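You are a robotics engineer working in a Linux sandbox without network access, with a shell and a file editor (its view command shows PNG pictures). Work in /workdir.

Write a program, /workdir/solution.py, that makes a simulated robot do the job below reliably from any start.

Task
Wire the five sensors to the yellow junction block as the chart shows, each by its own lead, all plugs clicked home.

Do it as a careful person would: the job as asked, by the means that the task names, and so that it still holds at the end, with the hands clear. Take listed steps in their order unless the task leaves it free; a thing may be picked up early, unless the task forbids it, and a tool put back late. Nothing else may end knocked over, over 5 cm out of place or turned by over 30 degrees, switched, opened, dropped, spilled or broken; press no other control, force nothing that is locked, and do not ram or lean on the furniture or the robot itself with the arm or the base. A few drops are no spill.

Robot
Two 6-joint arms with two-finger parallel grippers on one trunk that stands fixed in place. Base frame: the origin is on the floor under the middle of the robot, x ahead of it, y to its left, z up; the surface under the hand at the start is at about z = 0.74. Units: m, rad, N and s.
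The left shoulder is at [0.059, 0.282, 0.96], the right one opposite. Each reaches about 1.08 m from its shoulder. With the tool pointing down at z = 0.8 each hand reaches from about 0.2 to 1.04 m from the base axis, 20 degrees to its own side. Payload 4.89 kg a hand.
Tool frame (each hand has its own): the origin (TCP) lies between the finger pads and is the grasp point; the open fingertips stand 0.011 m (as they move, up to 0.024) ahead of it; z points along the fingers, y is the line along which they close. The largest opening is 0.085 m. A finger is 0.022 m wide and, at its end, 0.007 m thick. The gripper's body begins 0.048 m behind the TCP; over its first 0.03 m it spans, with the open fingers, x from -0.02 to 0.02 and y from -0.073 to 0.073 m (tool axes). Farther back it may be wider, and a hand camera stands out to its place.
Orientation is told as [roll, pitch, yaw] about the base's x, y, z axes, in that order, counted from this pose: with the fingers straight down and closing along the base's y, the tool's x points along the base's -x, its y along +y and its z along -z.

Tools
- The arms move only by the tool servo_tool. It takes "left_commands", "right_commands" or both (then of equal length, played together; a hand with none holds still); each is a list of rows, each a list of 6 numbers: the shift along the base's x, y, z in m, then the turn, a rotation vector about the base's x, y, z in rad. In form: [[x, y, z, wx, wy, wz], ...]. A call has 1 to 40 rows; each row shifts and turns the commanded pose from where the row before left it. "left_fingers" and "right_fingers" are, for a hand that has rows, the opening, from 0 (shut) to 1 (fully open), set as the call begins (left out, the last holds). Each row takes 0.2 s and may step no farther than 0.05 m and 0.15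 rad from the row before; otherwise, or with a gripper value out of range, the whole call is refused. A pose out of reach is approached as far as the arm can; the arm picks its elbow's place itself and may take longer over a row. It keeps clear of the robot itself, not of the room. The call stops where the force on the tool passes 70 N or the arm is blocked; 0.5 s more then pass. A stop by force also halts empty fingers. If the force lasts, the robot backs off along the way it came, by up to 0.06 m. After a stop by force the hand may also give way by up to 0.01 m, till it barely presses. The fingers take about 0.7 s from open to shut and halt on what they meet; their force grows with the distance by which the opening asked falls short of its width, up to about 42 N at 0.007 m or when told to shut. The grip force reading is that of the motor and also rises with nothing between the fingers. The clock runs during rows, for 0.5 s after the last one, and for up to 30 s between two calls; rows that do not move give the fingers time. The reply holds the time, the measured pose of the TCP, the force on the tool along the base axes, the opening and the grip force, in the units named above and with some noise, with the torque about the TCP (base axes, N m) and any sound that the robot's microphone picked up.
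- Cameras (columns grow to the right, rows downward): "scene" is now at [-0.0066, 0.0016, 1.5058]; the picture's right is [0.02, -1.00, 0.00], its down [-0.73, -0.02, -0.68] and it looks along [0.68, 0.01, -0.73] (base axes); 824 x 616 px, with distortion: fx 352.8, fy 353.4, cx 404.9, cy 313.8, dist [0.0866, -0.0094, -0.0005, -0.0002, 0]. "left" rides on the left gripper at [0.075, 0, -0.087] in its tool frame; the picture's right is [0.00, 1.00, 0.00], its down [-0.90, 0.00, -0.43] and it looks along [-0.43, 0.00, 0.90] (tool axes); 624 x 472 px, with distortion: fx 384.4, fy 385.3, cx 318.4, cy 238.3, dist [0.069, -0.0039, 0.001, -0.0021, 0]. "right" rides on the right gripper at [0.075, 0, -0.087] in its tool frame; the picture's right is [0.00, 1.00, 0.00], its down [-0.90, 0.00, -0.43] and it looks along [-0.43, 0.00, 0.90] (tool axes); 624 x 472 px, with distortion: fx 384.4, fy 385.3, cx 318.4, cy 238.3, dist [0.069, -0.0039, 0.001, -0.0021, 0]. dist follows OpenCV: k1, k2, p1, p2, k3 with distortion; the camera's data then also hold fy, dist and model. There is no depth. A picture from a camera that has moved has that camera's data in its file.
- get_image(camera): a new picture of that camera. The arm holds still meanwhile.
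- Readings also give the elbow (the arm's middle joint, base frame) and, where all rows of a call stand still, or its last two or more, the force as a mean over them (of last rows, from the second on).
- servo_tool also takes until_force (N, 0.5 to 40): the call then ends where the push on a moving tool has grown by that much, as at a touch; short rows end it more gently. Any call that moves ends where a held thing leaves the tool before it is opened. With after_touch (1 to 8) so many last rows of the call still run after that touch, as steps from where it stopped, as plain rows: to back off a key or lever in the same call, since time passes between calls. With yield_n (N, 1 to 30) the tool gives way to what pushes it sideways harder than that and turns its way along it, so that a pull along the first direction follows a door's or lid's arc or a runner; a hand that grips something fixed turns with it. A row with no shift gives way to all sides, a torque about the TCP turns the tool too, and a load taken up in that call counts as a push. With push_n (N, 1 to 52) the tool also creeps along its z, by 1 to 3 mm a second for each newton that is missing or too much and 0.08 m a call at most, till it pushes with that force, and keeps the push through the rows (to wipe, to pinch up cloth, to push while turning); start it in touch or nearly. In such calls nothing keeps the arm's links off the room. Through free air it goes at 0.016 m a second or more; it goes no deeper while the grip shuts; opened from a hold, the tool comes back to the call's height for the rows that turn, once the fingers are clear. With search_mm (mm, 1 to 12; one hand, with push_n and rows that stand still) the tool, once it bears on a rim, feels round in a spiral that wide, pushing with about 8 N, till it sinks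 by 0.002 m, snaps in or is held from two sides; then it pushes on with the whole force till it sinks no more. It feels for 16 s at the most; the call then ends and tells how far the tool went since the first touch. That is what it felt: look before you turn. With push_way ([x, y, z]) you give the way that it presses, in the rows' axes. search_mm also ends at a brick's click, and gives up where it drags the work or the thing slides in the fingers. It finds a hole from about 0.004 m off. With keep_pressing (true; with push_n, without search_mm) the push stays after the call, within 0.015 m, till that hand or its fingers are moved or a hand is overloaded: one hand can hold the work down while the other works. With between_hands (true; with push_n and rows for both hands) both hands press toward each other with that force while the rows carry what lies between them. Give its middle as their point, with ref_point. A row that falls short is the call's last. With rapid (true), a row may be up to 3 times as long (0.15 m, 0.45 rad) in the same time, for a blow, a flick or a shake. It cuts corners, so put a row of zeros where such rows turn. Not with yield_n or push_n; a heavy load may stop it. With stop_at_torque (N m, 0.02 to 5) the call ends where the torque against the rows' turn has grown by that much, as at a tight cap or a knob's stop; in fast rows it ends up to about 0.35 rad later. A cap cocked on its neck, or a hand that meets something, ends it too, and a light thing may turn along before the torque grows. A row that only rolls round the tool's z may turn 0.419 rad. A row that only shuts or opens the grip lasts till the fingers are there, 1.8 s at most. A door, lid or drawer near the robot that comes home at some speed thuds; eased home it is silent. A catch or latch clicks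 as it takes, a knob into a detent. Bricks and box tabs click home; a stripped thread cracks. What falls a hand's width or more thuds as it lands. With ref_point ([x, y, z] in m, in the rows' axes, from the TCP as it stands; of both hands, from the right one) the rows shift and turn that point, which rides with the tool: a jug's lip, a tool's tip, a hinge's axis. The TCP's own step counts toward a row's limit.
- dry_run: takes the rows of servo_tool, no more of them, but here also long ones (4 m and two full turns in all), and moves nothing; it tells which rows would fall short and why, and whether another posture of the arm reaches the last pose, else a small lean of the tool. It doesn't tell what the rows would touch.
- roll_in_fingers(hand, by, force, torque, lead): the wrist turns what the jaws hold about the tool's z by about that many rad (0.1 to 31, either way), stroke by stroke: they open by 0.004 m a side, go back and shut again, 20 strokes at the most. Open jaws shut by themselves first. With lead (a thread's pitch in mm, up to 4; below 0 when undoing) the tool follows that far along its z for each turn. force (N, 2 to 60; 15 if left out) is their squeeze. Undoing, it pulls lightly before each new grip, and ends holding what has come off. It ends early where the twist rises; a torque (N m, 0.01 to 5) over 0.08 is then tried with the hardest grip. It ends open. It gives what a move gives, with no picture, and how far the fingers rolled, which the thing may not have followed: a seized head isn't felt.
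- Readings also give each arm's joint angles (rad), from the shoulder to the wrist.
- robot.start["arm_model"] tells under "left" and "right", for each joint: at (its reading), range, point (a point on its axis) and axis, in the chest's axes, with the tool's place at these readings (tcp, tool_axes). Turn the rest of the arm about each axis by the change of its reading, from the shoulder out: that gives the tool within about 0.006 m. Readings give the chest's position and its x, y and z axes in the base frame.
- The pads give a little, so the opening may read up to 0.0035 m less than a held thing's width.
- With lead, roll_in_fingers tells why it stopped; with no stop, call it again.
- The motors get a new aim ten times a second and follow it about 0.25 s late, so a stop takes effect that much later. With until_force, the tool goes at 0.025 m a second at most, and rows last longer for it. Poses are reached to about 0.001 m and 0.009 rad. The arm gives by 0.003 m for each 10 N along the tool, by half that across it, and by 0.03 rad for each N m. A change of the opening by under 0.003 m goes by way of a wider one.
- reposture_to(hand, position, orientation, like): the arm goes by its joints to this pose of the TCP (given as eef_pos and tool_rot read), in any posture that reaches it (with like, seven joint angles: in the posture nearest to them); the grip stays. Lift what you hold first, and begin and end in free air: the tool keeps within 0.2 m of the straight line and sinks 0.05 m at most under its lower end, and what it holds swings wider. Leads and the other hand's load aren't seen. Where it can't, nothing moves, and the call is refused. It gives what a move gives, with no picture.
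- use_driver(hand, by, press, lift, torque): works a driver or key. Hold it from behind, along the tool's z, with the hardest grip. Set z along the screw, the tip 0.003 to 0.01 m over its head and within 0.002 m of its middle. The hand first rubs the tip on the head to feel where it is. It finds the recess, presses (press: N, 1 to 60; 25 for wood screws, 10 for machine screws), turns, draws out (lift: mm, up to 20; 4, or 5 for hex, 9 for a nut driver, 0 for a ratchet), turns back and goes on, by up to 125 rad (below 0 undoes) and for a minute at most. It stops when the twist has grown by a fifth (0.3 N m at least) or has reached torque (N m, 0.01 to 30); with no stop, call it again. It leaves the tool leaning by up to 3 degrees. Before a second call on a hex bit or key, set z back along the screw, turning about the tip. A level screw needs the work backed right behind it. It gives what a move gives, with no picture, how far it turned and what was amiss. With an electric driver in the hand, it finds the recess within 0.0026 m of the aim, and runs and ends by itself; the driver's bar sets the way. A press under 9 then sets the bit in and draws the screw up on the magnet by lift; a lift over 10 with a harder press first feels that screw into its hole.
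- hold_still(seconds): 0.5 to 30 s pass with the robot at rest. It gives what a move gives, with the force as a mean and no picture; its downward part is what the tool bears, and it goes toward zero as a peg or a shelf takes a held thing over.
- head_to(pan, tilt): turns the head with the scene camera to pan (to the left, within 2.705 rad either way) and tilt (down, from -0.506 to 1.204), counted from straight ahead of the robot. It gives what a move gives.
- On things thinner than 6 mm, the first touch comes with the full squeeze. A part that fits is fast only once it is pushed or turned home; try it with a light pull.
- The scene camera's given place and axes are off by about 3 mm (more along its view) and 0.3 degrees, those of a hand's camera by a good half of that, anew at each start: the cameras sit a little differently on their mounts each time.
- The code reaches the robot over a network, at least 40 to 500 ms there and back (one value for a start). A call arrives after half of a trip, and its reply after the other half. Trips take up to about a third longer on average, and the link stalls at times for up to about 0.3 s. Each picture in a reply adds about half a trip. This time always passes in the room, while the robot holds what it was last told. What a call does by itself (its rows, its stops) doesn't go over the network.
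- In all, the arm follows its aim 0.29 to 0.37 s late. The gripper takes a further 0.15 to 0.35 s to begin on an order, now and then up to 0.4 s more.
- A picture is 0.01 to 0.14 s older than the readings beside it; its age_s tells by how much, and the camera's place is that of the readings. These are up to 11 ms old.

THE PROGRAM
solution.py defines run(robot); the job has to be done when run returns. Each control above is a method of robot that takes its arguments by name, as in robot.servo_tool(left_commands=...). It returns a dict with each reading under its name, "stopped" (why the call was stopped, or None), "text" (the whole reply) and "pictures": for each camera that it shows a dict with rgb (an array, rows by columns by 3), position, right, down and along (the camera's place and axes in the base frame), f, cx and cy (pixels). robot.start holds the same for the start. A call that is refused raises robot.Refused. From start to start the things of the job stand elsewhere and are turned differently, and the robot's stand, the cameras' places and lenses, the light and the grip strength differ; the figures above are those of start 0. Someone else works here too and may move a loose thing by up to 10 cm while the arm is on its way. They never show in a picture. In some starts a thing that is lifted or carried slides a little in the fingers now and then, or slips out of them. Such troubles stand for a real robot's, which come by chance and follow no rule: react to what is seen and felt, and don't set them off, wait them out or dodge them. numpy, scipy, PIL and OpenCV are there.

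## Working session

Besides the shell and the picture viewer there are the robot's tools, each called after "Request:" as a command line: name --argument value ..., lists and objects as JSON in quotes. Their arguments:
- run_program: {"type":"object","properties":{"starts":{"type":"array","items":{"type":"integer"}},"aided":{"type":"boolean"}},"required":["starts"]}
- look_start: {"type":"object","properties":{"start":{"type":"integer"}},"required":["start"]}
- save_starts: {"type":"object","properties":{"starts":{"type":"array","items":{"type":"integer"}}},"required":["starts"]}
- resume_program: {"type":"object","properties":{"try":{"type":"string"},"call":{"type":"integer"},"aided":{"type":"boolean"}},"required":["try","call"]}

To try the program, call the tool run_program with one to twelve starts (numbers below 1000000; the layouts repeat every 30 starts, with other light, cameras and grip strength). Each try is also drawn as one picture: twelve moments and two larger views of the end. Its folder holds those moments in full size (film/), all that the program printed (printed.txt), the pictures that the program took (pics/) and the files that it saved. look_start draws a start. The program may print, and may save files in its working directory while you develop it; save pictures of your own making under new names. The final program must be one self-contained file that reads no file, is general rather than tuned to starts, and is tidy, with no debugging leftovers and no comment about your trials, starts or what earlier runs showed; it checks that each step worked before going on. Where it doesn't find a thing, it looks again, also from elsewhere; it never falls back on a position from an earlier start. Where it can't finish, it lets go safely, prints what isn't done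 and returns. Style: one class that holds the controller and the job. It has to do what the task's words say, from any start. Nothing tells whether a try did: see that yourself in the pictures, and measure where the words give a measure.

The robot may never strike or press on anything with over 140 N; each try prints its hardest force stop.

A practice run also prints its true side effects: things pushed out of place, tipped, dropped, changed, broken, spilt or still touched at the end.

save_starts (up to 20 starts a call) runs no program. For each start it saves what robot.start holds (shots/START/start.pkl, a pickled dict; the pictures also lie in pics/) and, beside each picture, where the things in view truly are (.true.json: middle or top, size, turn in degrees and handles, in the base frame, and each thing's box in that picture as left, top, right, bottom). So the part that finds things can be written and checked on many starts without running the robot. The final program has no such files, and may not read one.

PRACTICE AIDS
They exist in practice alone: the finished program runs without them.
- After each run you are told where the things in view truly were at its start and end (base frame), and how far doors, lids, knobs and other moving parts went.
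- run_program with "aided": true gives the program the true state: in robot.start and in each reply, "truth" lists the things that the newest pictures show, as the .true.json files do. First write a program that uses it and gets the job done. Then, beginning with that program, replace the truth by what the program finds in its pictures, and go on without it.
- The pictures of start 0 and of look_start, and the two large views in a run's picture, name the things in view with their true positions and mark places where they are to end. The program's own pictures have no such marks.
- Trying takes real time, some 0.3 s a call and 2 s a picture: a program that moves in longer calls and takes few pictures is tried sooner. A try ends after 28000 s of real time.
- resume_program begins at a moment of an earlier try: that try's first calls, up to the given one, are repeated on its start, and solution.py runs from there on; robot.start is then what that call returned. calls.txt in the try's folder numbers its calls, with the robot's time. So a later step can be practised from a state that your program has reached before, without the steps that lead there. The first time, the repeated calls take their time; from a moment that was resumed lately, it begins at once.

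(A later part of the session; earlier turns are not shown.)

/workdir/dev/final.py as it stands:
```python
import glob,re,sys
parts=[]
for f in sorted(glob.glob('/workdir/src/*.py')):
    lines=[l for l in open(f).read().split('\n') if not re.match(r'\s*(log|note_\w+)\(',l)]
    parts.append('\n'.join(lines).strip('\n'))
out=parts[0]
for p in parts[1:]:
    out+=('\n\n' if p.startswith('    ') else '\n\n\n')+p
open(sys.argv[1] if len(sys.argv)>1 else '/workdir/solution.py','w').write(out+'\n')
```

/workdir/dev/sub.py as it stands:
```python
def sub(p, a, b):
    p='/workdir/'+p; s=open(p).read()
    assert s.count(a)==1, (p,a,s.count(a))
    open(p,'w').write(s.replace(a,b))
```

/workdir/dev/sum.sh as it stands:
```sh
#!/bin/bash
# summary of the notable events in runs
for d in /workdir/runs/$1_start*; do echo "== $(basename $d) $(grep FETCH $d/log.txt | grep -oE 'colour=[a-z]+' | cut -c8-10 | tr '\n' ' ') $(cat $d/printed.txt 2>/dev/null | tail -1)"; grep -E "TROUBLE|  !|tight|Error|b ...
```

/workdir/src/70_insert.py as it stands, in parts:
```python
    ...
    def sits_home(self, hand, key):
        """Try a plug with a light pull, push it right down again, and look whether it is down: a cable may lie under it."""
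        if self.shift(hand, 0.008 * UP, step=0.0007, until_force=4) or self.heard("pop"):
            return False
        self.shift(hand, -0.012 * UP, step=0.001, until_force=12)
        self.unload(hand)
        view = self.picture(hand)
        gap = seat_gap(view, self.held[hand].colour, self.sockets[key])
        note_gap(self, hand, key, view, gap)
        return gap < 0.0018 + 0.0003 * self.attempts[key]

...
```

```bash
cd /workdir && ls dev/extra.py 2>&1; python - <<'E'
import glob,pickle,collections,numpy as np
D=collections.defaultdict(list)
for f in sorted(glob.glob('runs/033_*/gaps.pkl')):
    for g in pickle.load(open(f,'rb')): D[g['colour'],g['key'][0],g['z']].append(round(float(g['gap'])*1000,2))
for k in sorted(D,key=str): print(k,sorted(D[k]))
E
bash dev/sum.sh 033 150 8
```

```text
ls: cannot access 'dev/extra.py': No such file or directory
('black', 'port', 0) [-1.0, -0.5, -0.25, -0.25, -0.25, -0.25, 0.0, 0.0, 0.0, 0.25, 0.25, 0.75]
('black', 'sensor', -1) [-1.25]
('black', 'sensor', 0) [-1.0, -0.5, -0.25, -0.25, 0.0, 0.0, 0.0, 0.0, 0.0, 0.0, 0.25]
('blue', 'port', 0) [-0.5, -0.25, -0.25, -0.25, 0.0, 0.0, 0.0, 0.0, 0.25, 0.25, 0.5, 0.75]
('blue', 'sensor', -1) [-1.25, 0.0]
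('blue', 'sensor', 0) [-1.5, -0.75, -0.75, -0.5, -0.5, -0.5, -0.25, -0.25, 0.0, 0.0]
('green', 'port', -1) [-0.25]
('green', 'port', 0) [-0.5, -0.5, -0.25, 0.0, 0.0, 0.0, 0.0, 0.0, 0.25, 0.25, 0.25]
('green', 'sensor', -1) [-0.5, -0.5]
('green', 'sensor', 0) [-1.25, -1.0, -1.0, -0.75, -0.75, -0.5, -0.25, -0.25, -0.25, 0.0]
('orange', 'port', 0) [-1.25, -1.0, -1.0, -1.0, -0.75, -0.75, -0.75, -0.75, -0.5, -0.5, -0.25, -0.25]
('orange', 'sensor', -1) [-1.0, -0.75]
('orange', 'sensor', 0) [-1.5, -1.5, -1.0, -1.0, -1.0, -0.5, -0.5, -0.5, -0.25, 0.0]
('red', 'port', 0) [-0.75, -0.5, -0.25, 0.0, 0.0, 0.0, 0.0, 0.25, 0.25, 0.25, 0.5, 0.75]
('red', 'sensor', 0) [-1.5, -1.5, -1.25, -1.25, -1.25, -1.0, -1.0, -0.75, -0.75, -0.5, -0.25, 0.0]
== 033_start167 red bla blu gre ora bla  plugged 10 t 1088.8
== 033_start174 ora blu gre red bla bla  plugged 10 t 973.4
== 033_start180 bla ora blu red red gre  plugged 10 t 983.4
 635.5 c252 ! stopped in row 6 (left hand): the held thing left the tool; the commanded pose is now the []
 637.8 c252 TROUBLE the red plug has slipped out of the left hand 
== 033_start181 bla ora blu red gre  plugged 10 t 1001.7
 788.6 c319 push False 0.0197 [-4.4 2.5 17.7] [0.0002 0.0008]
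 794.8 c323 TROUBLE the green plug did not click home 
== 033_start182 bla ora blu gre red  plugged 10 t 871.6
== 033_start183 bla ora blu red gre  plugged 10 t 860.2
== 033_start184 ora blu gre red bla  plugged 10 t 1024.2
== 033_start185 bla ora blu gre red  plugged 10 t 950.1
== 033_start186 bla ora blu red gre  plugged 10 t 1009.9
 817.4 c331 push False 0.0092 [-1.8 -0.6 4.3] [0.0008 0.0012]
 823.6 c335 TROUBLE the green plug did not click home 
 869.7 c360 push False 0.01 [-0.7 -0.3 3.8] [0.0001 0.0022]
 876.1 c364 TROUBLE the green plug did not click home 
== 033_start187 red bla ora blu gre  plugged 10 t 917.4
== 033_start188 bla ora blu red gre  plugged 10 t 954.7
== 033_start189 bla ora blu red gre  plugged 10 t 932.8
```

View /workdir/runs/033_start186/film.png

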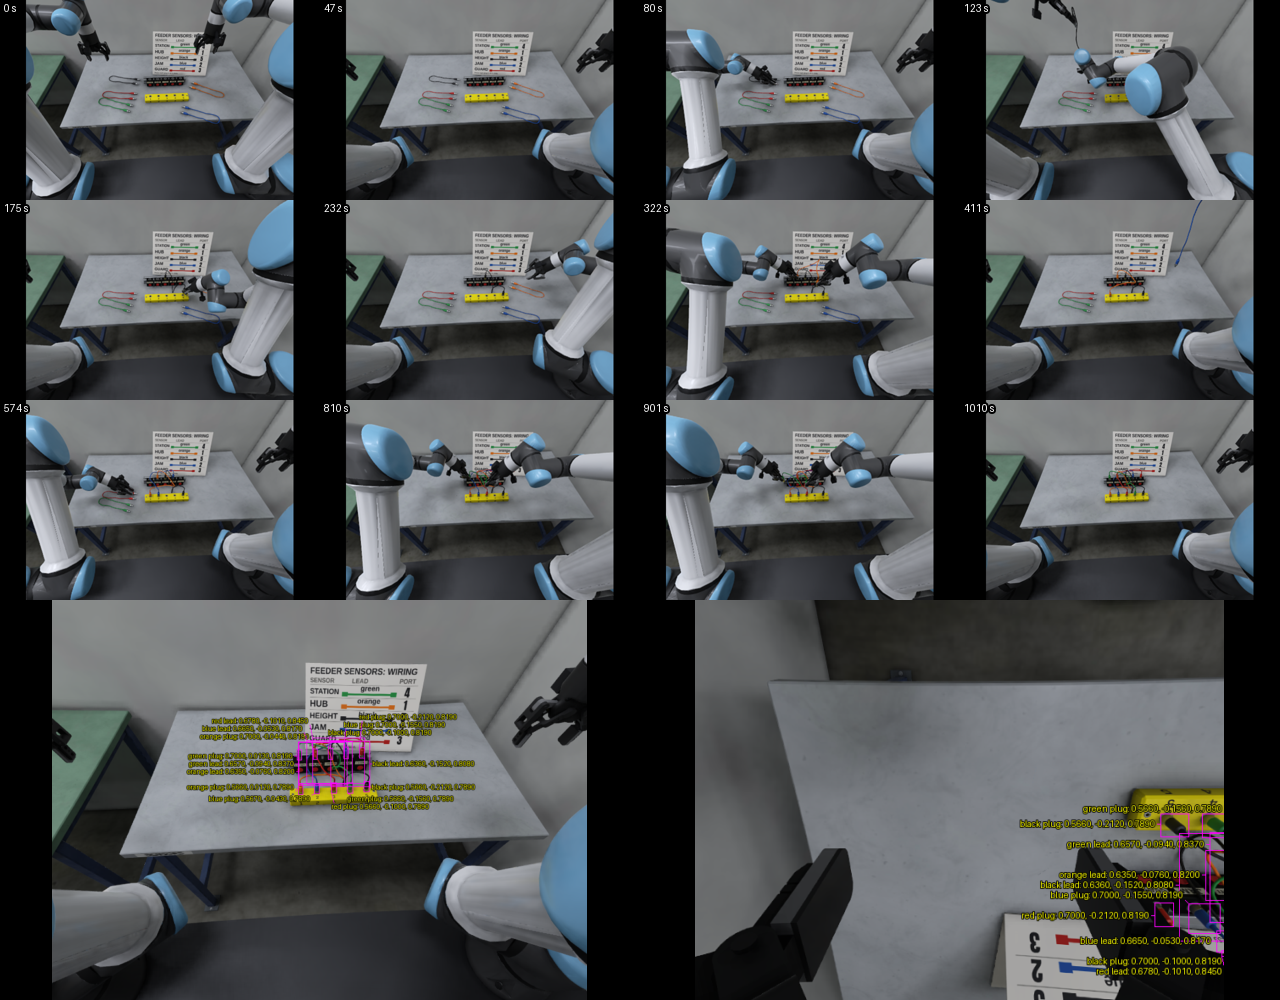

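```bash
cd /workdir && cp -r src old/src_H5 && cd dev && python - <<'E'
from sub import sub
sub('src/70_insert.py','return gap < 0.0018 + 0.0003 * self.attempts[key]','return gap < 0.0014 + 0.0002 * self.attempts[key]')
E
cd ..; python dev/final.py /tmp/f.py; awk 'length>132 {print FNR": "$0}' /tmp/f.py
```

```text
46:                 ((0.03, 0.31, 0.52), (-0.05, 0.1, 0.42), (0.18, 0.36, 0.42), (-0.05, 0.42, 0.42), (0.05, 0.58, 0.42)) for side in (1, -1)]
305:         fit = least_squares(lambda values: (project(view, along_bars(values, rows, [-0.5, 0.5])) - pixels).ravel(), np.r_[guess, 0, 0.5])
416:     return Record(colour=plug.colour, seam=seam, way=way, swell=swell, doubt=max(np.sum(misfit(seam, way, swell) ** 2) for misfit in misfits))
423:     marks += [(s, k * t, -0.09) for s, t in ((-0.0075, 0.011), (0.0075, 0.011), (-0.0225, 0.0085), (0.028, 0.0085)) for k in (-1, 1)]
448:         plugs += [fit_plug([view], Record(colour=colour, seam=spots[spot] - BODY_END / 2 * way, way=way)) for way in (ways[turn], -ways[turn])]
521:     steps = [colour_over([view], colour, socket, seam, seam + 0.003) - colour_over([view], colour, socket, seam - 0.003, seam) for seam in SHOULDER + gaps]
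614:         for solid in [trunk] + self.solids + self.chart + self.cables + [self.standing_plug(key) for key in self.plugged if key != without]:
773:         tilt, toward, roll = grid(np.radians(np.arange(0, 81, 8)), np.radians(np.arange(0, 360, 20)), np.radians(np.arange(0, 360, 15)))
845:             return np.r_[np.ravel(errors), (values - first) / spread, (values[6] - values[2] - SENSOR_HEIGHT + BLOCK_HEIGHT) / 0.001]
887:             scores = [max(([likeness(cell, label, size) for cell, size in zip(cells, sizes)] for label in seen), key=max) for seen in labels]
1010:             twin = [twin.seam + along * twin.way for twin in plugs if twin is not plug for along in np.linspace(BODY_END, SHOULDER, 5)]
1013:             cost = 100 * (PLUG_OPENING - opening) + 6 * plug.doubt + 150 * max(0.004 - self.finger_room(middle, plug.way, others, opening), 0)
1038:             reach, gap = self.room(hand, np.array([place, place + 0.06 * UP]), np.array([axes] * 2), PLUG_OPENING, beside=self.parking_pose(other_hand(hand)))
1213:         return [self.holding_pose(USUAL_GRIP, seam + 0.09 * level(toward + turn) + 0.12 * UP, toward + turn) for turn in (0.45, -0.45, 0.0)]
1218:         ahead, left, high, own, theirs = grid(np.arange(-0.08, 0.13, 0.04), np.r_[sides, -sides], (0.11, 0.15), *[np.arange(-0.3, 1.3, 0.3)] * 2)
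1223:         below = self.watching_poses(*stances[taker]) + [self.holding_pose(grip, *stances[taker]) for grip in (USUAL_GRIP, self.held.get(taker, GRIPS[-1]))]
1227:         cost += 10 * np.maximum(0.24 - np.abs(left), 0) + 8 * np.maximum(-ahead, 0) + 30 * np.maximum(0.06 - reach, 0) + 100 * (reach < 0.015)
1254:             course = [seam for seam in over_cables if self.posture(keeper, *self.holding_pose(grip, seam, toward)).reach > 0.01] or course
1288:             cost = 0.6 * rank + 0.5 * np.abs(bearings - toward) + 300 * np.maximum(0.007 - gap, 0) + 60 * np.maximum(0.03 - reach, 0)
1468:         """Push a plug that may have come loose home. A click shows that it was the loose one; without a click it has to look home."""
1499:             self.carry({hand: (self.sockets[sensor] + 0.16 * UP, bearings[hand]), other: self.waiting_stance(other, sensor, bearings[hand])}, step=0.025)
1521:                 views.append(self.look_at(self.local(0.055, 0, 0.06), 0.32, hand, along=1.3 * along - UP, downward=bearing(-along), within=0.4 + 0.2 * self.setbacks))
1527:         self.doubted = {key: min(body[key], seam[key]) if self.pops else 1.0 for key in self.plugged if self.pops or body[key] < 0.3}
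```

```bash
cd /workdir && ls && ls src dev && python dev/final.py /tmp/f.py; wc /tmp/f.py; awk 'length>132 {print FNR": "$0}' /tmp/f.py
```

```text
__pycache__
build.sh
dev
old
pics
runs
shots
solution.py
src
start0
v
dev:
b1.py
b2.py
base.py
blocked.py
cam.py
col.py
exp1.py
exp2.py
final.py
h1.py
h2.py
h3.py
h4.py
h5.py
hooks.py
k1.py
k2.py
lint.py
load.py
mont.py
o.py
over.py
s1.py
s2.py
s3.py
s4.py
s5.py
s6.py
s7.py
s8.py
s9.py
seats.py
stats.py
sub.py
sum.sh
t1.py
t2.py
t3.py
t4.py
t5.py
t_survey.py

src:
00_head.py
10_pictures.py
15_rings.py
17_chart.py
20_plugs.py
30_arm.py
40_survey.py
50_find.py
60_grasp.py
65_hang.py
70_insert.py
80_job.py
 1611 10509 87343 /tmp/f.py
46:                 ((0.03, 0.31, 0.52), (-0.05, 0.1, 0.42), (0.18, 0.36, 0.42), (-0.05, 0.42, 0.42), (0.05, 0.58, 0.42)) for side in (1, -1)]
305:         fit = least_squares(lambda values: (project(view, along_bars(values, rows, [-0.5, 0.5])) - pixels).ravel(), np.r_[guess, 0, 0.5])
416:     return Record(colour=plug.colour, seam=seam, way=way, swell=swell, doubt=max(np.sum(misfit(seam, way, swell) ** 2) for misfit in misfits))
423:     marks += [(s, k * t, -0.09) for s, t in ((-0.0075, 0.011), (0.0075, 0.011), (-0.0225, 0.0085), (0.028, 0.0085)) for k in (-1, 1)]
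448:         plugs += [fit_plug([view], Record(colour=colour, seam=spots[spot] - BODY_END / 2 * way, way=way)) for way in (ways[turn], -ways[turn])]
521:     steps = [colour_over([view], colour, socket, seam, seam + 0.003) - colour_over([view], colour, socket, seam - 0.003, seam) for seam in SHOULDER + gaps]
614:         for solid in [trunk] + self.solids + self.chart + self.cables + [self.standing_plug(key) for key in self.plugged if key != without]:
773:         tilt, toward, roll = grid(np.radians(np.arange(0, 81, 8)), np.radians(np.arange(0, 360, 20)), np.radians(np.arange(0, 360, 15)))
845:             return np.r_[np.ravel(errors), (values - first) / spread, (values[6] - values[2] - SENSOR_HEIGHT + BLOCK_HEIGHT) / 0.001]
887:             scores = [max(([likeness(cell, label, size) for cell, size in zip(cells, sizes)] for label in seen), key=max) for seen in labels]
1010:             twin = [twin.seam + along * twin.way for twin in plugs if twin is not plug for along in np.linspace(BODY_END, SHOULDER, 5)]
1013:             cost = 100 * (PLUG_OPENING - opening) + 6 * plug.doubt + 150 * max(0.004 - self.finger_room(middle, plug.way, others, opening), 0)
1038:             reach, gap = self.room(hand, np.array([place, place + 0.06 * UP]), np.array([axes] * 2), PLUG_OPENING, beside=self.parking_pose(other_hand(hand)))
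1213:         return [self.holding_pose(USUAL_GRIP, seam + 0.09 * level(toward + turn) + 0.12 * UP, toward + turn) for turn in (0.45, -0.45, 0.0)]
1218:         ahead, left, high, own, theirs = grid(np.arange(-0.08, 0.13, 0.04), np.r_[sides, -sides], (0.11, 0.15), *[np.arange(-0.3, 1.3, 0.3)] * 2)
1223:         below = self.watching_poses(*stances[taker]) + [self.holding_pose(grip, *stances[taker]) for grip in (USUAL_GRIP, self.held.get(taker, GRIPS[-1]))]
1227:         cost += 10 * np.maximum(0.24 - np.abs(left), 0) + 8 * np.maximum(-ahead, 0) + 30 * np.maximum(0.06 - reach, 0) + 100 * (reach < 0.015)
1254:             course = [seam for seam in over_cables if self.posture(keeper, *self.holding_pose(grip, seam, toward)).reach > 0.01] or course
1288:             cost = 0.6 * rank + 0.5 * np.abs(bearings - toward) + 300 * np.maximum(0.007 - gap, 0) + 60 * np.maximum(0.03 - reach, 0)
1468:         """Push a plug that may have come loose home. A click shows that it was the loose one; without a click it has to look home."""
1499:             self.carry({hand: (self.sockets[sensor] + 0.16 * UP, bearings[hand]), other: self.waiting_stance(other, sensor, bearings[hand])}, step=0.025)
1521:                 views.append(self.look_at(self.local(0.055, 0, 0.06), 0.32, hand, along=1.3 * along - UP, downward=bearing(-along), within=0.4 + 0.2 * self.setbacks))
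1527:         self.doubted = {key: min(body[key], seam[key]) if self.pops else 1.0 for key in self.plugged if self.pops or body[key] < 0.3}
```

```bash
cd /workdir && sed -n 1,420p /tmp/f.py
```

```text
"""Wire five sensors to the yellow junction block as the chart shows.

A plug lies flat and a socket faces up, so one hand grips a plug at a slant and tips it
upright in the air. It lifts the lead till the other plug hangs free, and the other hand
takes that one. Then one plug goes into the sensor and the other into the port.
"""
import contextlib
import itertools
from collections import Counter
from types import SimpleNamespace as Record

import cv2
import numpy as np
from scipy import ndimage
from scipy.optimize import least_squares
from scipy.spatial import cKDTree
from scipy.spatial.transform import Rotation

HANDS = ("left", "right")
UP = np.array([0.0, 0.0, 1.0])
HAND_DOWN = np.diag([-1.0, 1.0, -1.0])

# The hand, in its tool frame.
FULL_OPENING = 0.085
PAD_CORNER = np.array([-0.011, 0.0, 0.0235])
CAMERA_PLACE = np.array([0.075, 0.0, -0.0877])
CAMERA_AXES = np.array([[0.0, 1.0, 0.0], [-0.903, 0.0, -0.43], [-0.43, 0.0, 0.903]]).T

# A plug, along its axis from the seam between the coloured body and the metal collar.
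PLUG_RADIUS, NOSE_RADIUS, SLEEVE_RADIUS, CABLE_RADIUS = 0.0075, 0.0045, 0.0042, 0.0022
TIP, SHOULDER, BODY_END, SLEEVE_END = 0.0225, 0.012, -0.0225, -0.0345
CABLE_LENGTH = 0.39

# Handling: the opening round a plug, how far below one plug's seam the other one's hangs,
# and the grips on a plug that hangs or stands (tool frame), the usual one first.
PLUG_OPENING, HANG = 0.028, 0.3425
GRIPS = [Record(seam=np.array([-0.004, 0.0, 0.0153]) + 0.0125 * way, way=way)
         for way in (np.array([np.sin(slant), 0.0, np.cos(slant)]) for slant in np.radians([35, 46, 57]))]
USUAL_GRIP = GRIPS[0]

# The table's front edge and its sides, from the block's middle port.
TABLE_FRONT, TABLE_SIDE = -0.176, 0.75

# Where to look for loose leads: ahead of and left of the block's middle port, and from how far.
SEARCH_SPOTS = [(ahead, side * left, distance) for ahead, left, distance in
                ((0.03, 0.31, 0.52), (-0.05, 0.1, 0.42), (0.18, 0.36, 0.42), (-0.05, 0.42, 0.42), (0.05, 0.58, 0.42)) for side in (1, -1)]

# The block and the sensors.
SOCKETS, SOCKET_PITCH, BLOCK_HEIGHT, SENSOR_HEIGHT = 5, 0.056, 0.032, 0.062
HOLE_RADIUS, RING_RADIUS = 0.0048, 0.0094

# The chart: the length of a lead's bar, and the distance between its rows.
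BAR_LENGTH, ROW_PITCH = 0.2008, 0.0416

HUES = {"red": 1.5, "orange": 23.5, "yellow": 54.5, "green": 133.0, "blue": 220.0}
LEADS = ("green", "orange", "black", "blue", "red")


class Trouble(Exception):
    """A step did not work out."""


def sounded(reply, sound):
    return any(line.startswith("heard") and sound in line for line in reply["text"].splitlines())


def other_hand(hand):
    return HANDS[hand == "left"]


def side_of(hand):
    return 1 if hand == "left" else -1


def unit(v):
    v = np.asarray(v, float)
    return v / np.maximum(np.linalg.norm(v, axis=-1, keepdims=True), 1e-12)


def dot(a, b):
    return np.sum(a * b, axis=-1)


def level(angle):
    """The horizontal unit vector at this angle from the base's x."""
    angle = np.asarray(angle, float)
    return np.stack([np.cos(angle), np.sin(angle), np.zeros_like(angle)], -1)


def bearing(v):
    return np.arctan2(v[..., 1], v[..., 0])


def wrapped(angle):
    return (angle + np.pi) % (2 * np.pi) - np.pi


def axes_from(z, x):
    """Axes (as columns) with this z, and with x as near to the given one as it can be."""
    z = unit(z)
    x = unit(x - z * dot(x, z)[..., None])
    z = np.broadcast_to(z, x.shape)
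    return np.stack([x, np.cross(z, x), z], -1)


def turn_between(first, second):
    return Rotation.from_matrix(second @ first.T).as_rotvec()


def grid(*values):
    """All combinations of the values, as one flat array for each."""
    return [g.ravel() for g in np.meshgrid(*values, indexing="ij")]


def box(centre, half, axes=np.eye(3)):
    return Record(centre=np.asarray(centre, float), half=np.asarray(half, float), axes=axes)


def distance_to_box(points, solid):
    beyond = np.abs((points - solid.centre) @ solid.axes) - solid.half
    return np.linalg.norm(np.maximum(beyond, 0), axis=-1) + np.minimum(beyond.max(-1), 0)


def hand_balls(opening):
    """Balls (x, y, z, radius) that cover the hand; the first twelve are the fingertips."""
    pad, back = opening / 2, 0.0125 * (opening / FULL_OPENING) ** 2.5
    tips = [(x, y * (pad + 0.0065), z - back, 0.0065) for x in (-0.005, 0.005) for y in (-1, 1) for z in (0.017, 0.006, -0.005)]
    links = [(0, pad + 0.018, -0.016 - back, 0.013), (0, pad * 0.8 + 0.035, -0.033 - back, 0.009),
             (0, pad * 0.5 + 0.047, -0.049 - back, 0.009), (0, pad * 0.2 + 0.057, -0.065 - back, 0.010),
             (0, 0.018, -0.068, 0.021), (0, 0.022, -0.088, 0.022)]
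    links += [(x, pad * share + 0.006, z - back, 0.011) for x in (-0.009, 0.009) for share, z in ((1, -0.024), (0.7, -0.044))]
    body = [(0, 0, z, 0.041) for z in (-0.122, -0.16, -0.2, -0.242, -0.265)]
    body += [(-0.040, 0, -0.092, 0.021), (-0.040, 0, -0.108, 0.021), (0.081, 0, -0.097, 0.021), (0.052, 0, -0.114, 0.009)]
    return np.array(tips + [(x, side * y, z, r) for x, y, z, r in links for side in (-1, 1)] + body)


def project(view, points):
    """The pixels at which a view shows points of the base frame."""
    local = (np.asarray(points, float) - view.place) @ view.axes
    depth = np.maximum(local[..., 2], 1e-3)
    x, y = np.clip(local[..., 0] / depth, -2, 2), np.clip(local[..., 1] / depth, -2, 2)
    k1, k2, p1, p2, k3 = view.dist
    r2 = np.minimum(x * x + y * y, 3.0)
    gain = 1 + r2 * (k1 + r2 * (k2 + r2 * k3))
    u = x * gain + 2 * p1 * x * y + p2 * (r2 + 2 * x * x)
    v = y * gain + p1 * (r2 + 2 * y * y) + 2 * p2 * x * y
    return np.stack([u, v], -1) * view.lens[[0, 1], [0, 1]] + view.lens[:2, 2]


def rays(view, pixels):
    pixels = np.asarray(pixels, float)
    flat = cv2.undistortPoints(pixels.reshape(-1, 1, 2), view.lens, view.dist).reshape(-1, 2)
    return unit(np.c_[flat, np.ones(len(flat))] @ view.axes.T).reshape(pixels.shape[:-1] + (3,))


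def at_height(view, pixels, z):
    way = rays(view, pixels)
    return view.place + way * ((z - view.place[2]) / np.minimum(way[..., 2], -1e-3))[..., None]


def sample(view, layer, points):
    """What a layer of a view shows at points of the base frame; zero outside the picture."""
    pixels = project(view, points).astype(np.float32)
    flat = np.zeros((-(-pixels[..., 0].size // 1024) * 1024, 2), np.float32)
    flat[:pixels[..., 0].size] = pixels.reshape(-1, 2)
    values = cv2.remap(layer, flat.reshape(-1, 1024, 2), None, cv2.INTER_LINEAR)
    return values.reshape((len(flat),) + layer.shape[2:])[:pixels[..., 0].size].reshape(pixels.shape[:-1] + layer.shape[2:])


def sheet(centre, down, right, half_down, half_right, step):
    """A regular array of points on a plane, to draw a view on."""
    rows, columns = (np.arange(-round(half / step), round(half / step) + 1) * step for half in (half_down, half_right))
    return centre + rows[:, None, None] * down + columns[None, :, None] * right


def balanced(rgb, white=None):
    """The picture scaled so that its grey surfaces are (1, 1, 1), and that scale."""
    image = cv2.GaussianBlur(rgb.astype(np.float32), (0, 0), 0.6)
    if white is None:
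        some = image[::3, ::3].reshape(-1, 3)
        top = some.max(1)
        plain = top - some.min(1) < 0.27 * top
        white = np.median(some[plain & (top > 0.55 * np.percentile(top[plain], 90))], 0)
    return image / white, white


def colour_layer(view, colour):
    """For each pixel, from 0 to 1, how surely it has this colour."""
    if colour not in view.layers:
        hue, saturation, value = cv2.split(cv2.cvtColor(view.image, cv2.COLOR_RGB2HSV))
        if colour == "black":
            around = cv2.morphologyEx(cv2.blur(value, (7, 7)), cv2.MORPH_CLOSE, np.ones((91, 91), np.uint8))
            light = np.clip(cv2.blur(around, (15, 15)), 0.6, 1.0)
            share = np.clip((0.62 - value / light) / 0.24, 0, 1) * np.clip((0.16 - saturation * value) / 0.06, 0, 1)
        else:
            width = 14 if colour in ("red", "orange", "yellow") else 36
            near = np.clip((width - np.abs((hue - HUES[colour] + 180) % 360 - 180)) / (0.4 * width), 0, 1)
            share = near * np.clip((saturation - 0.2) / 0.32, 0, 1) * np.clip((saturation * value - 0.05) / 0.06, 0, 1)
        view.layers[colour] = (share * view.clear).astype(np.float32)
    return view.layers[colour]


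def blobs(mask, least):
    """The pixels (column, row) of each connected patch of a mask, largest first."""
    count, labels, stats, _ = cv2.connectedComponentsWithStats(mask.astype(np.uint8))
    order = sorted((k for k in range(1, count) if stats[k, 4] >= least), key=lambda k: -stats[k, 4])
    return [np.argwhere(labels == k)[:, ::-1].astype(float) for k in order]


def long_axis(points):
    middle = points.mean(0)
    return middle, np.linalg.eigh(np.cov((points - middle).T))[1][:, -1]


def ring_scores(view, points, step):
    """How well each point of a sheet matches the middle of a socket's light ring."""
    count = round(0.0125 / step)
    radius = step * np.hypot(*np.mgrid[-count:count + 1, -count:count + 1])
    pattern = np.clip((RING_RADIUS - radius) / 0.0006 + 0.5, 0, 1) - 0.6 * np.clip((HOLE_RADIUS - radius) / 0.0006 + 0.5, 0, 1)
    drawn = np.minimum(sample(view, np.ascontiguousarray(view.image[..., 2]), points), 1.0)
    drawn = cv2.copyMakeBorder(drawn, count, count, count, count, cv2.BORDER_REPLICATE)
    scores = cv2.matchTemplate(drawn, pattern.astype(np.float32), cv2.TM_CCOEFF_NORMED)
    contrast = cv2.matchTemplate(drawn, (pattern - pattern.mean()).astype(np.float32), cv2.TM_CCORR) / pattern.var() / pattern.size
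    return scores * np.clip(contrast / 0.15, 0, 1)


def find_row(views, centre, axes, reach):
    """The middle and the bearing of the row of sockets near a point, and how well it matches."""
    step = 0.001
    points = sheet(centre, axes[:, 0], axes[:, 1], reach, reach + 2.5 * SOCKET_PITCH, step)
    scores = np.mean([cv2.dilate(np.maximum(ring_scores(v, points, step), 0), np.ones((5, 5))) for v in views], 0)
    scores = cv2.GaussianBlur(scores, (0, 0), 1.5)
    best = (0.0, centre, 0.0)
    for turn in np.radians(np.arange(-15, 15.1, 0.5)):
        pitch = SOCKET_PITCH / step * np.array([-np.sin(turn), np.cos(turn)])
        total = sum(np.roll(scores, np.round(k * pitch).astype(int), (0, 1)) for k in range(-2, 3)) / SOCKETS
        peak = np.unravel_index(np.argmax(total), total.shape)
        if total[peak] > best[0]:
            best = (total[peak], points[peak], bearing(axes[:, 0]) + turn)
    return best


def ring_pixel(view, near, reach=0.005):
    """The pixel of the middle of the ring that lies near a point, or None."""
    step = 0.0002
    points = sheet(near, level(0), level(np.pi / 2), reach + 0.013, reach + 0.013, step)
    inner = slice(round(0.013 / step), -round(0.013 / step))
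    scores = ring_scores(view, points, step)[inner, inner]
    weights = np.maximum(scores - 0.97 * scores.max(), 0)
    rim = near + RING_RADIUS * level(np.arange(8) * np.pi / 4)
    if scores.max() < 0.6 or sample(view, view.clear, rim).min() < 0.5:
        return None
    return project(view, np.tensordot(weights, points[inner, inner]) / weights.sum())


def row_of_sockets(middle, turn):
    """The sockets of a row, from the robot's left to its right."""
    return middle + np.outer(np.arange(2, -3, -1) * SOCKET_PITCH, level(turn + np.pi / 2))


def chart_bars(view):
    """The two ends (pixels) of the chart's bar of each bright colour, or None."""
    bright = [colour for colour in LEADS if colour != "black"]
    options = []
    for colour in bright:
        bars = []
        for pixels in blobs(colour_layer(view, colour) > 0.4, 40)[:8]:
            middle, way = long_axis(pixels)
            along, across = (pixels - middle) @ way, (pixels - middle) @ [-way[1], way[0]]
            if 6 < np.ptp(along) / (np.ptp(across) + 1) < 16:
                ends = middle + np.outer([along.min() - 0.5, along.max() + 0.5], way)
                bars.append(ends[np.argsort(-bearing(rays(view, ends)))])
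        options.append(bars)
    best, least = None, 0.35
    for bars in itertools.product(*options):
        bars = np.array(bars)
        spans = bars[:, 1] - bars[:, 0]
        length = np.linalg.norm(spans.mean(0))
        unlike = np.abs(spans - spans.mean(0)).max() / length + max(np.ptp(bars.mean(1), axis=0).max() / length - 1.3, 0)
        if unlike < least:
            best, least = dict(zip(bright, bars)), unlike
    return best


def chart_pose(view):
    """The chart's middle bar, its down and right, and the colours of its rows; or None."""
    bars = chart_bars(view)
    if bars is None:
        return None
    order = sorted(bars, key=lambda colour: -rays(view, bars[colour].mean(0))[2])
    pixels = np.array([bars[colour] for colour in order])
    ways = rays(view, pixels).mean(0)
    guess = view.place + unit(ways.sum(0)) * BAR_LENGTH / np.linalg.norm(ways[1] - ways[0])

    def frame(values):
        yaw, lean = values[3:]
        return values[:3], -np.cos(lean) * UP - np.sin(lean) * level(yaw), level(yaw - np.pi / 2)

    def along_bars(values, rows, shares):
        middle, down, right = frame(values)
        return middle + (np.array(rows)[:, None, None] - 2) * ROW_PITCH * down + np.array(shares)[:, None] * BAR_LENGTH * right

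    for black in range(5):
        rows = [row for row in range(5) if row != black]
        fit = least_squares(lambda values: (project(view, along_bars(values, rows, [-0.5, 0.5])) - pixels).ravel(), np.r_[guess, 0, 0.5])
        dark = sample(view, colour_layer(view, "black"), along_bars(fit.x, [black], np.linspace(-0.45, 0.45, 30))).mean()
        if np.abs(fit.fun).max() < 3 and dark > 0.6:
            middle, down, right = frame(fit.x)
            return Record(middle=middle, down=down, right=right, colours=order[:black] + ["black"] + order[black:])
    return None


def ink_on(view, points):
    """How dark the print is at each point of a sheet, from 0 to 1; None if a part is hidden."""
    if sample(view, view.clear, points).min() < 0.5:
        return None
    grey = sample(view, np.ascontiguousarray(view.image[..., 1]), points)
    paper, dark = np.percentile(grey, [85, 1.5])
    return np.clip((paper - grey) / max(paper - dark, 1e-3), 0, 1).astype(np.float32)


def cut_out(ink):
    """The letters in a cell of the chart, without the margin and the ruled lines."""
    marks = cv2.morphologyEx((ink > 0.55).astype(np.uint8), cv2.MORPH_OPEN, np.ones((4, 2)))
    return ink[ndimage.find_objects(marks)[0]] if marks.any() else ink


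def likeness(letters, label, sizes):
    """How well cut-out letters, drawn at the best of these sizes, match somewhere on a label."""
    patterns = (np.pad(cv2.resize(letters, size, interpolation=cv2.INTER_AREA), 2) for size in sizes)
    return max(cv2.matchTemplate(label, cv2.GaussianBlur(pattern, (0, 0), 1.2), cv2.TM_CCOEFF_NORMED).max() for pattern in patterns)


def pairing(scores):
    """The column that goes with each row of a table of scores, or None if that is in doubt."""
    totals = sorted((scores[range(len(scores)), order].sum(), order) for order in itertools.permutations(range(len(scores))))
    return totals[-1][1] if totals[-1][0] - totals[-2][0] > 0.1 else None


def plug_cover(view, ways, seam, way, swell=0.0):
    """For rays of a view, how much of each meets a plug's coloured part, its metal, and what lies behind it.

    The outline is drawn wider by swell pixels, since blur moves the edge of a colour.
    """
    side = np.cross(way, ways)
    sine = np.maximum(np.linalg.norm(side, axis=-1), 0.05)
    cosine, offset = dot(ways, way), view.place - seam
    across = np.abs(dot(side, offset)) / sine
    along = (dot(offset, way) - cosine * dot(ways, offset)) / sine ** 2
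    pixel = np.linalg.norm(offset) / view.lens[0, 0]

    def edge(margin):
        return 0.5 + 0.5 * np.tanh((margin + swell * pixel) / max(1.2 * pixel, 0.0006))

    def chord(radius):
        return np.sqrt(np.maximum(radius ** 2 - across ** 2, 1e-10)) / sine

    def cylinder(radius, first, last):
        spread = chord(radius) * np.abs(cosine)
        return edge(radius - across) * edge((along + spread - first) * sine) * edge((last - along + spread) * sine)

    thick = cylinder(PLUG_RADIUS, BODY_END, SHOULDER)
    body = thick * edge((chord(PLUG_RADIUS) * cosine - along) * sine)
    sleeve = np.maximum(cylinder(SLEEVE_RADIUS, BODY_END - 0.005, 0), cylinder(0.75 * SLEEVE_RADIUS, SLEEVE_END, 0))
    coloured = body + (1 - thick) * sleeve
    metal = thick - body + (1 - thick) * cylinder(NOSE_RADIUS, 0, TIP)
    return coloured, metal, (1 - coloured) * edge(SLEEVE_END - along)


def plug_pixels(view, seam, way, margin):
    """The pixels on and near a plug that nothing of the robot hides, and their share of all."""
    ends = project(view, [seam + SLEEVE_END * way, seam + TIP * way]).round().astype(int)
    scale = view.lens[0, 0] / dot(seam - view.place, view.axes[:, 2])
    width = int(np.clip(2 * (PLUG_RADIUS + margin) * scale, 1, 200))
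    mask = cv2.line(np.zeros(view.clear.shape, np.uint8), tuple(ends[0].tolist()), tuple(ends[1].tolist()), 1, width)
    rows, columns = np.nonzero(mask * view.clear)
    return rows, columns, len(rows) / (width * np.linalg.norm(ends[1] - ends[0]) + np.pi * width ** 2 / 4)


def plug_misfit(view, colour, seam, way):
    """A function that compares a view with a plug near this pose; None if the view does not show that place."""
    rows, columns, share = plug_pixels(view, seam, way, 0.005)
    if len(rows) < 100 or share < 0.8:
        return None
    ways, shown = rays(view, np.c_[columns, rows]), colour_layer(view, colour)[rows, columns]
    coloured = plug_cover(view, ways, seam, way)[0]
    if colour == "black" and np.percentile(view.image[rows, columns].max(-1)[coloured < 0.5], 70) < 0.6:
        return None

    def misfit(seam, way, swell):
        cover, metal, behind = plug_cover(view, ways, seam, way, swell)
        if colour == "black":
            cover, behind = cover + 0.15 * metal, behind + 0.5 * metal
        return (cover - shown) * (1 - 0.9 * np.minimum(behind, 1)) / np.sqrt(max(coloured.sum(), 1))

    return misfit


def fit_plug(views, plug):
    """Refine a plug's pose: on its level from one view, freely from several. Its doubt is the share that does not fit."""
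    misfits = [plug_misfit(view, plug.colour, plug.seam, plug.way) for view in views]
    if None in misfits:
        return None
    frame = axes_from(plug.way, UP if len(views) == 1 else views[0].axes[:, 0])

    def pose(values):
        swell, sideways, onward, turn, rise, tip = np.r_[values, 0, 0][:6]
        way = unit(frame @ [40 * tip, 40 * turn, 1])
        return middle_of(plug) + frame @ [rise, sideways, onward] - BODY_END / 2 * way, way, 2000 * swell - 0.6

    def errors(values):
        return np.concatenate([misfit(*pose(values)) for misfit in misfits] + [150 * values[:1]])

    values = least_squares(errors, np.zeros(4 if len(views) == 1 else 6), x_scale=1e-3, loss="soft_l1", f_scale=0.03, max_nfev=15).x
    seam, way, swell = pose(values)
    return Record(colour=plug.colour, seam=seam, way=way, swell=swell, doubt=max(np.sum(misfit(seam, way, swell) ** 2) for misfit in misfits))


def plug_score(view, colour, middles, ways):
    """How well a view fits plugs that have the middles of their bodies at these points."""
```

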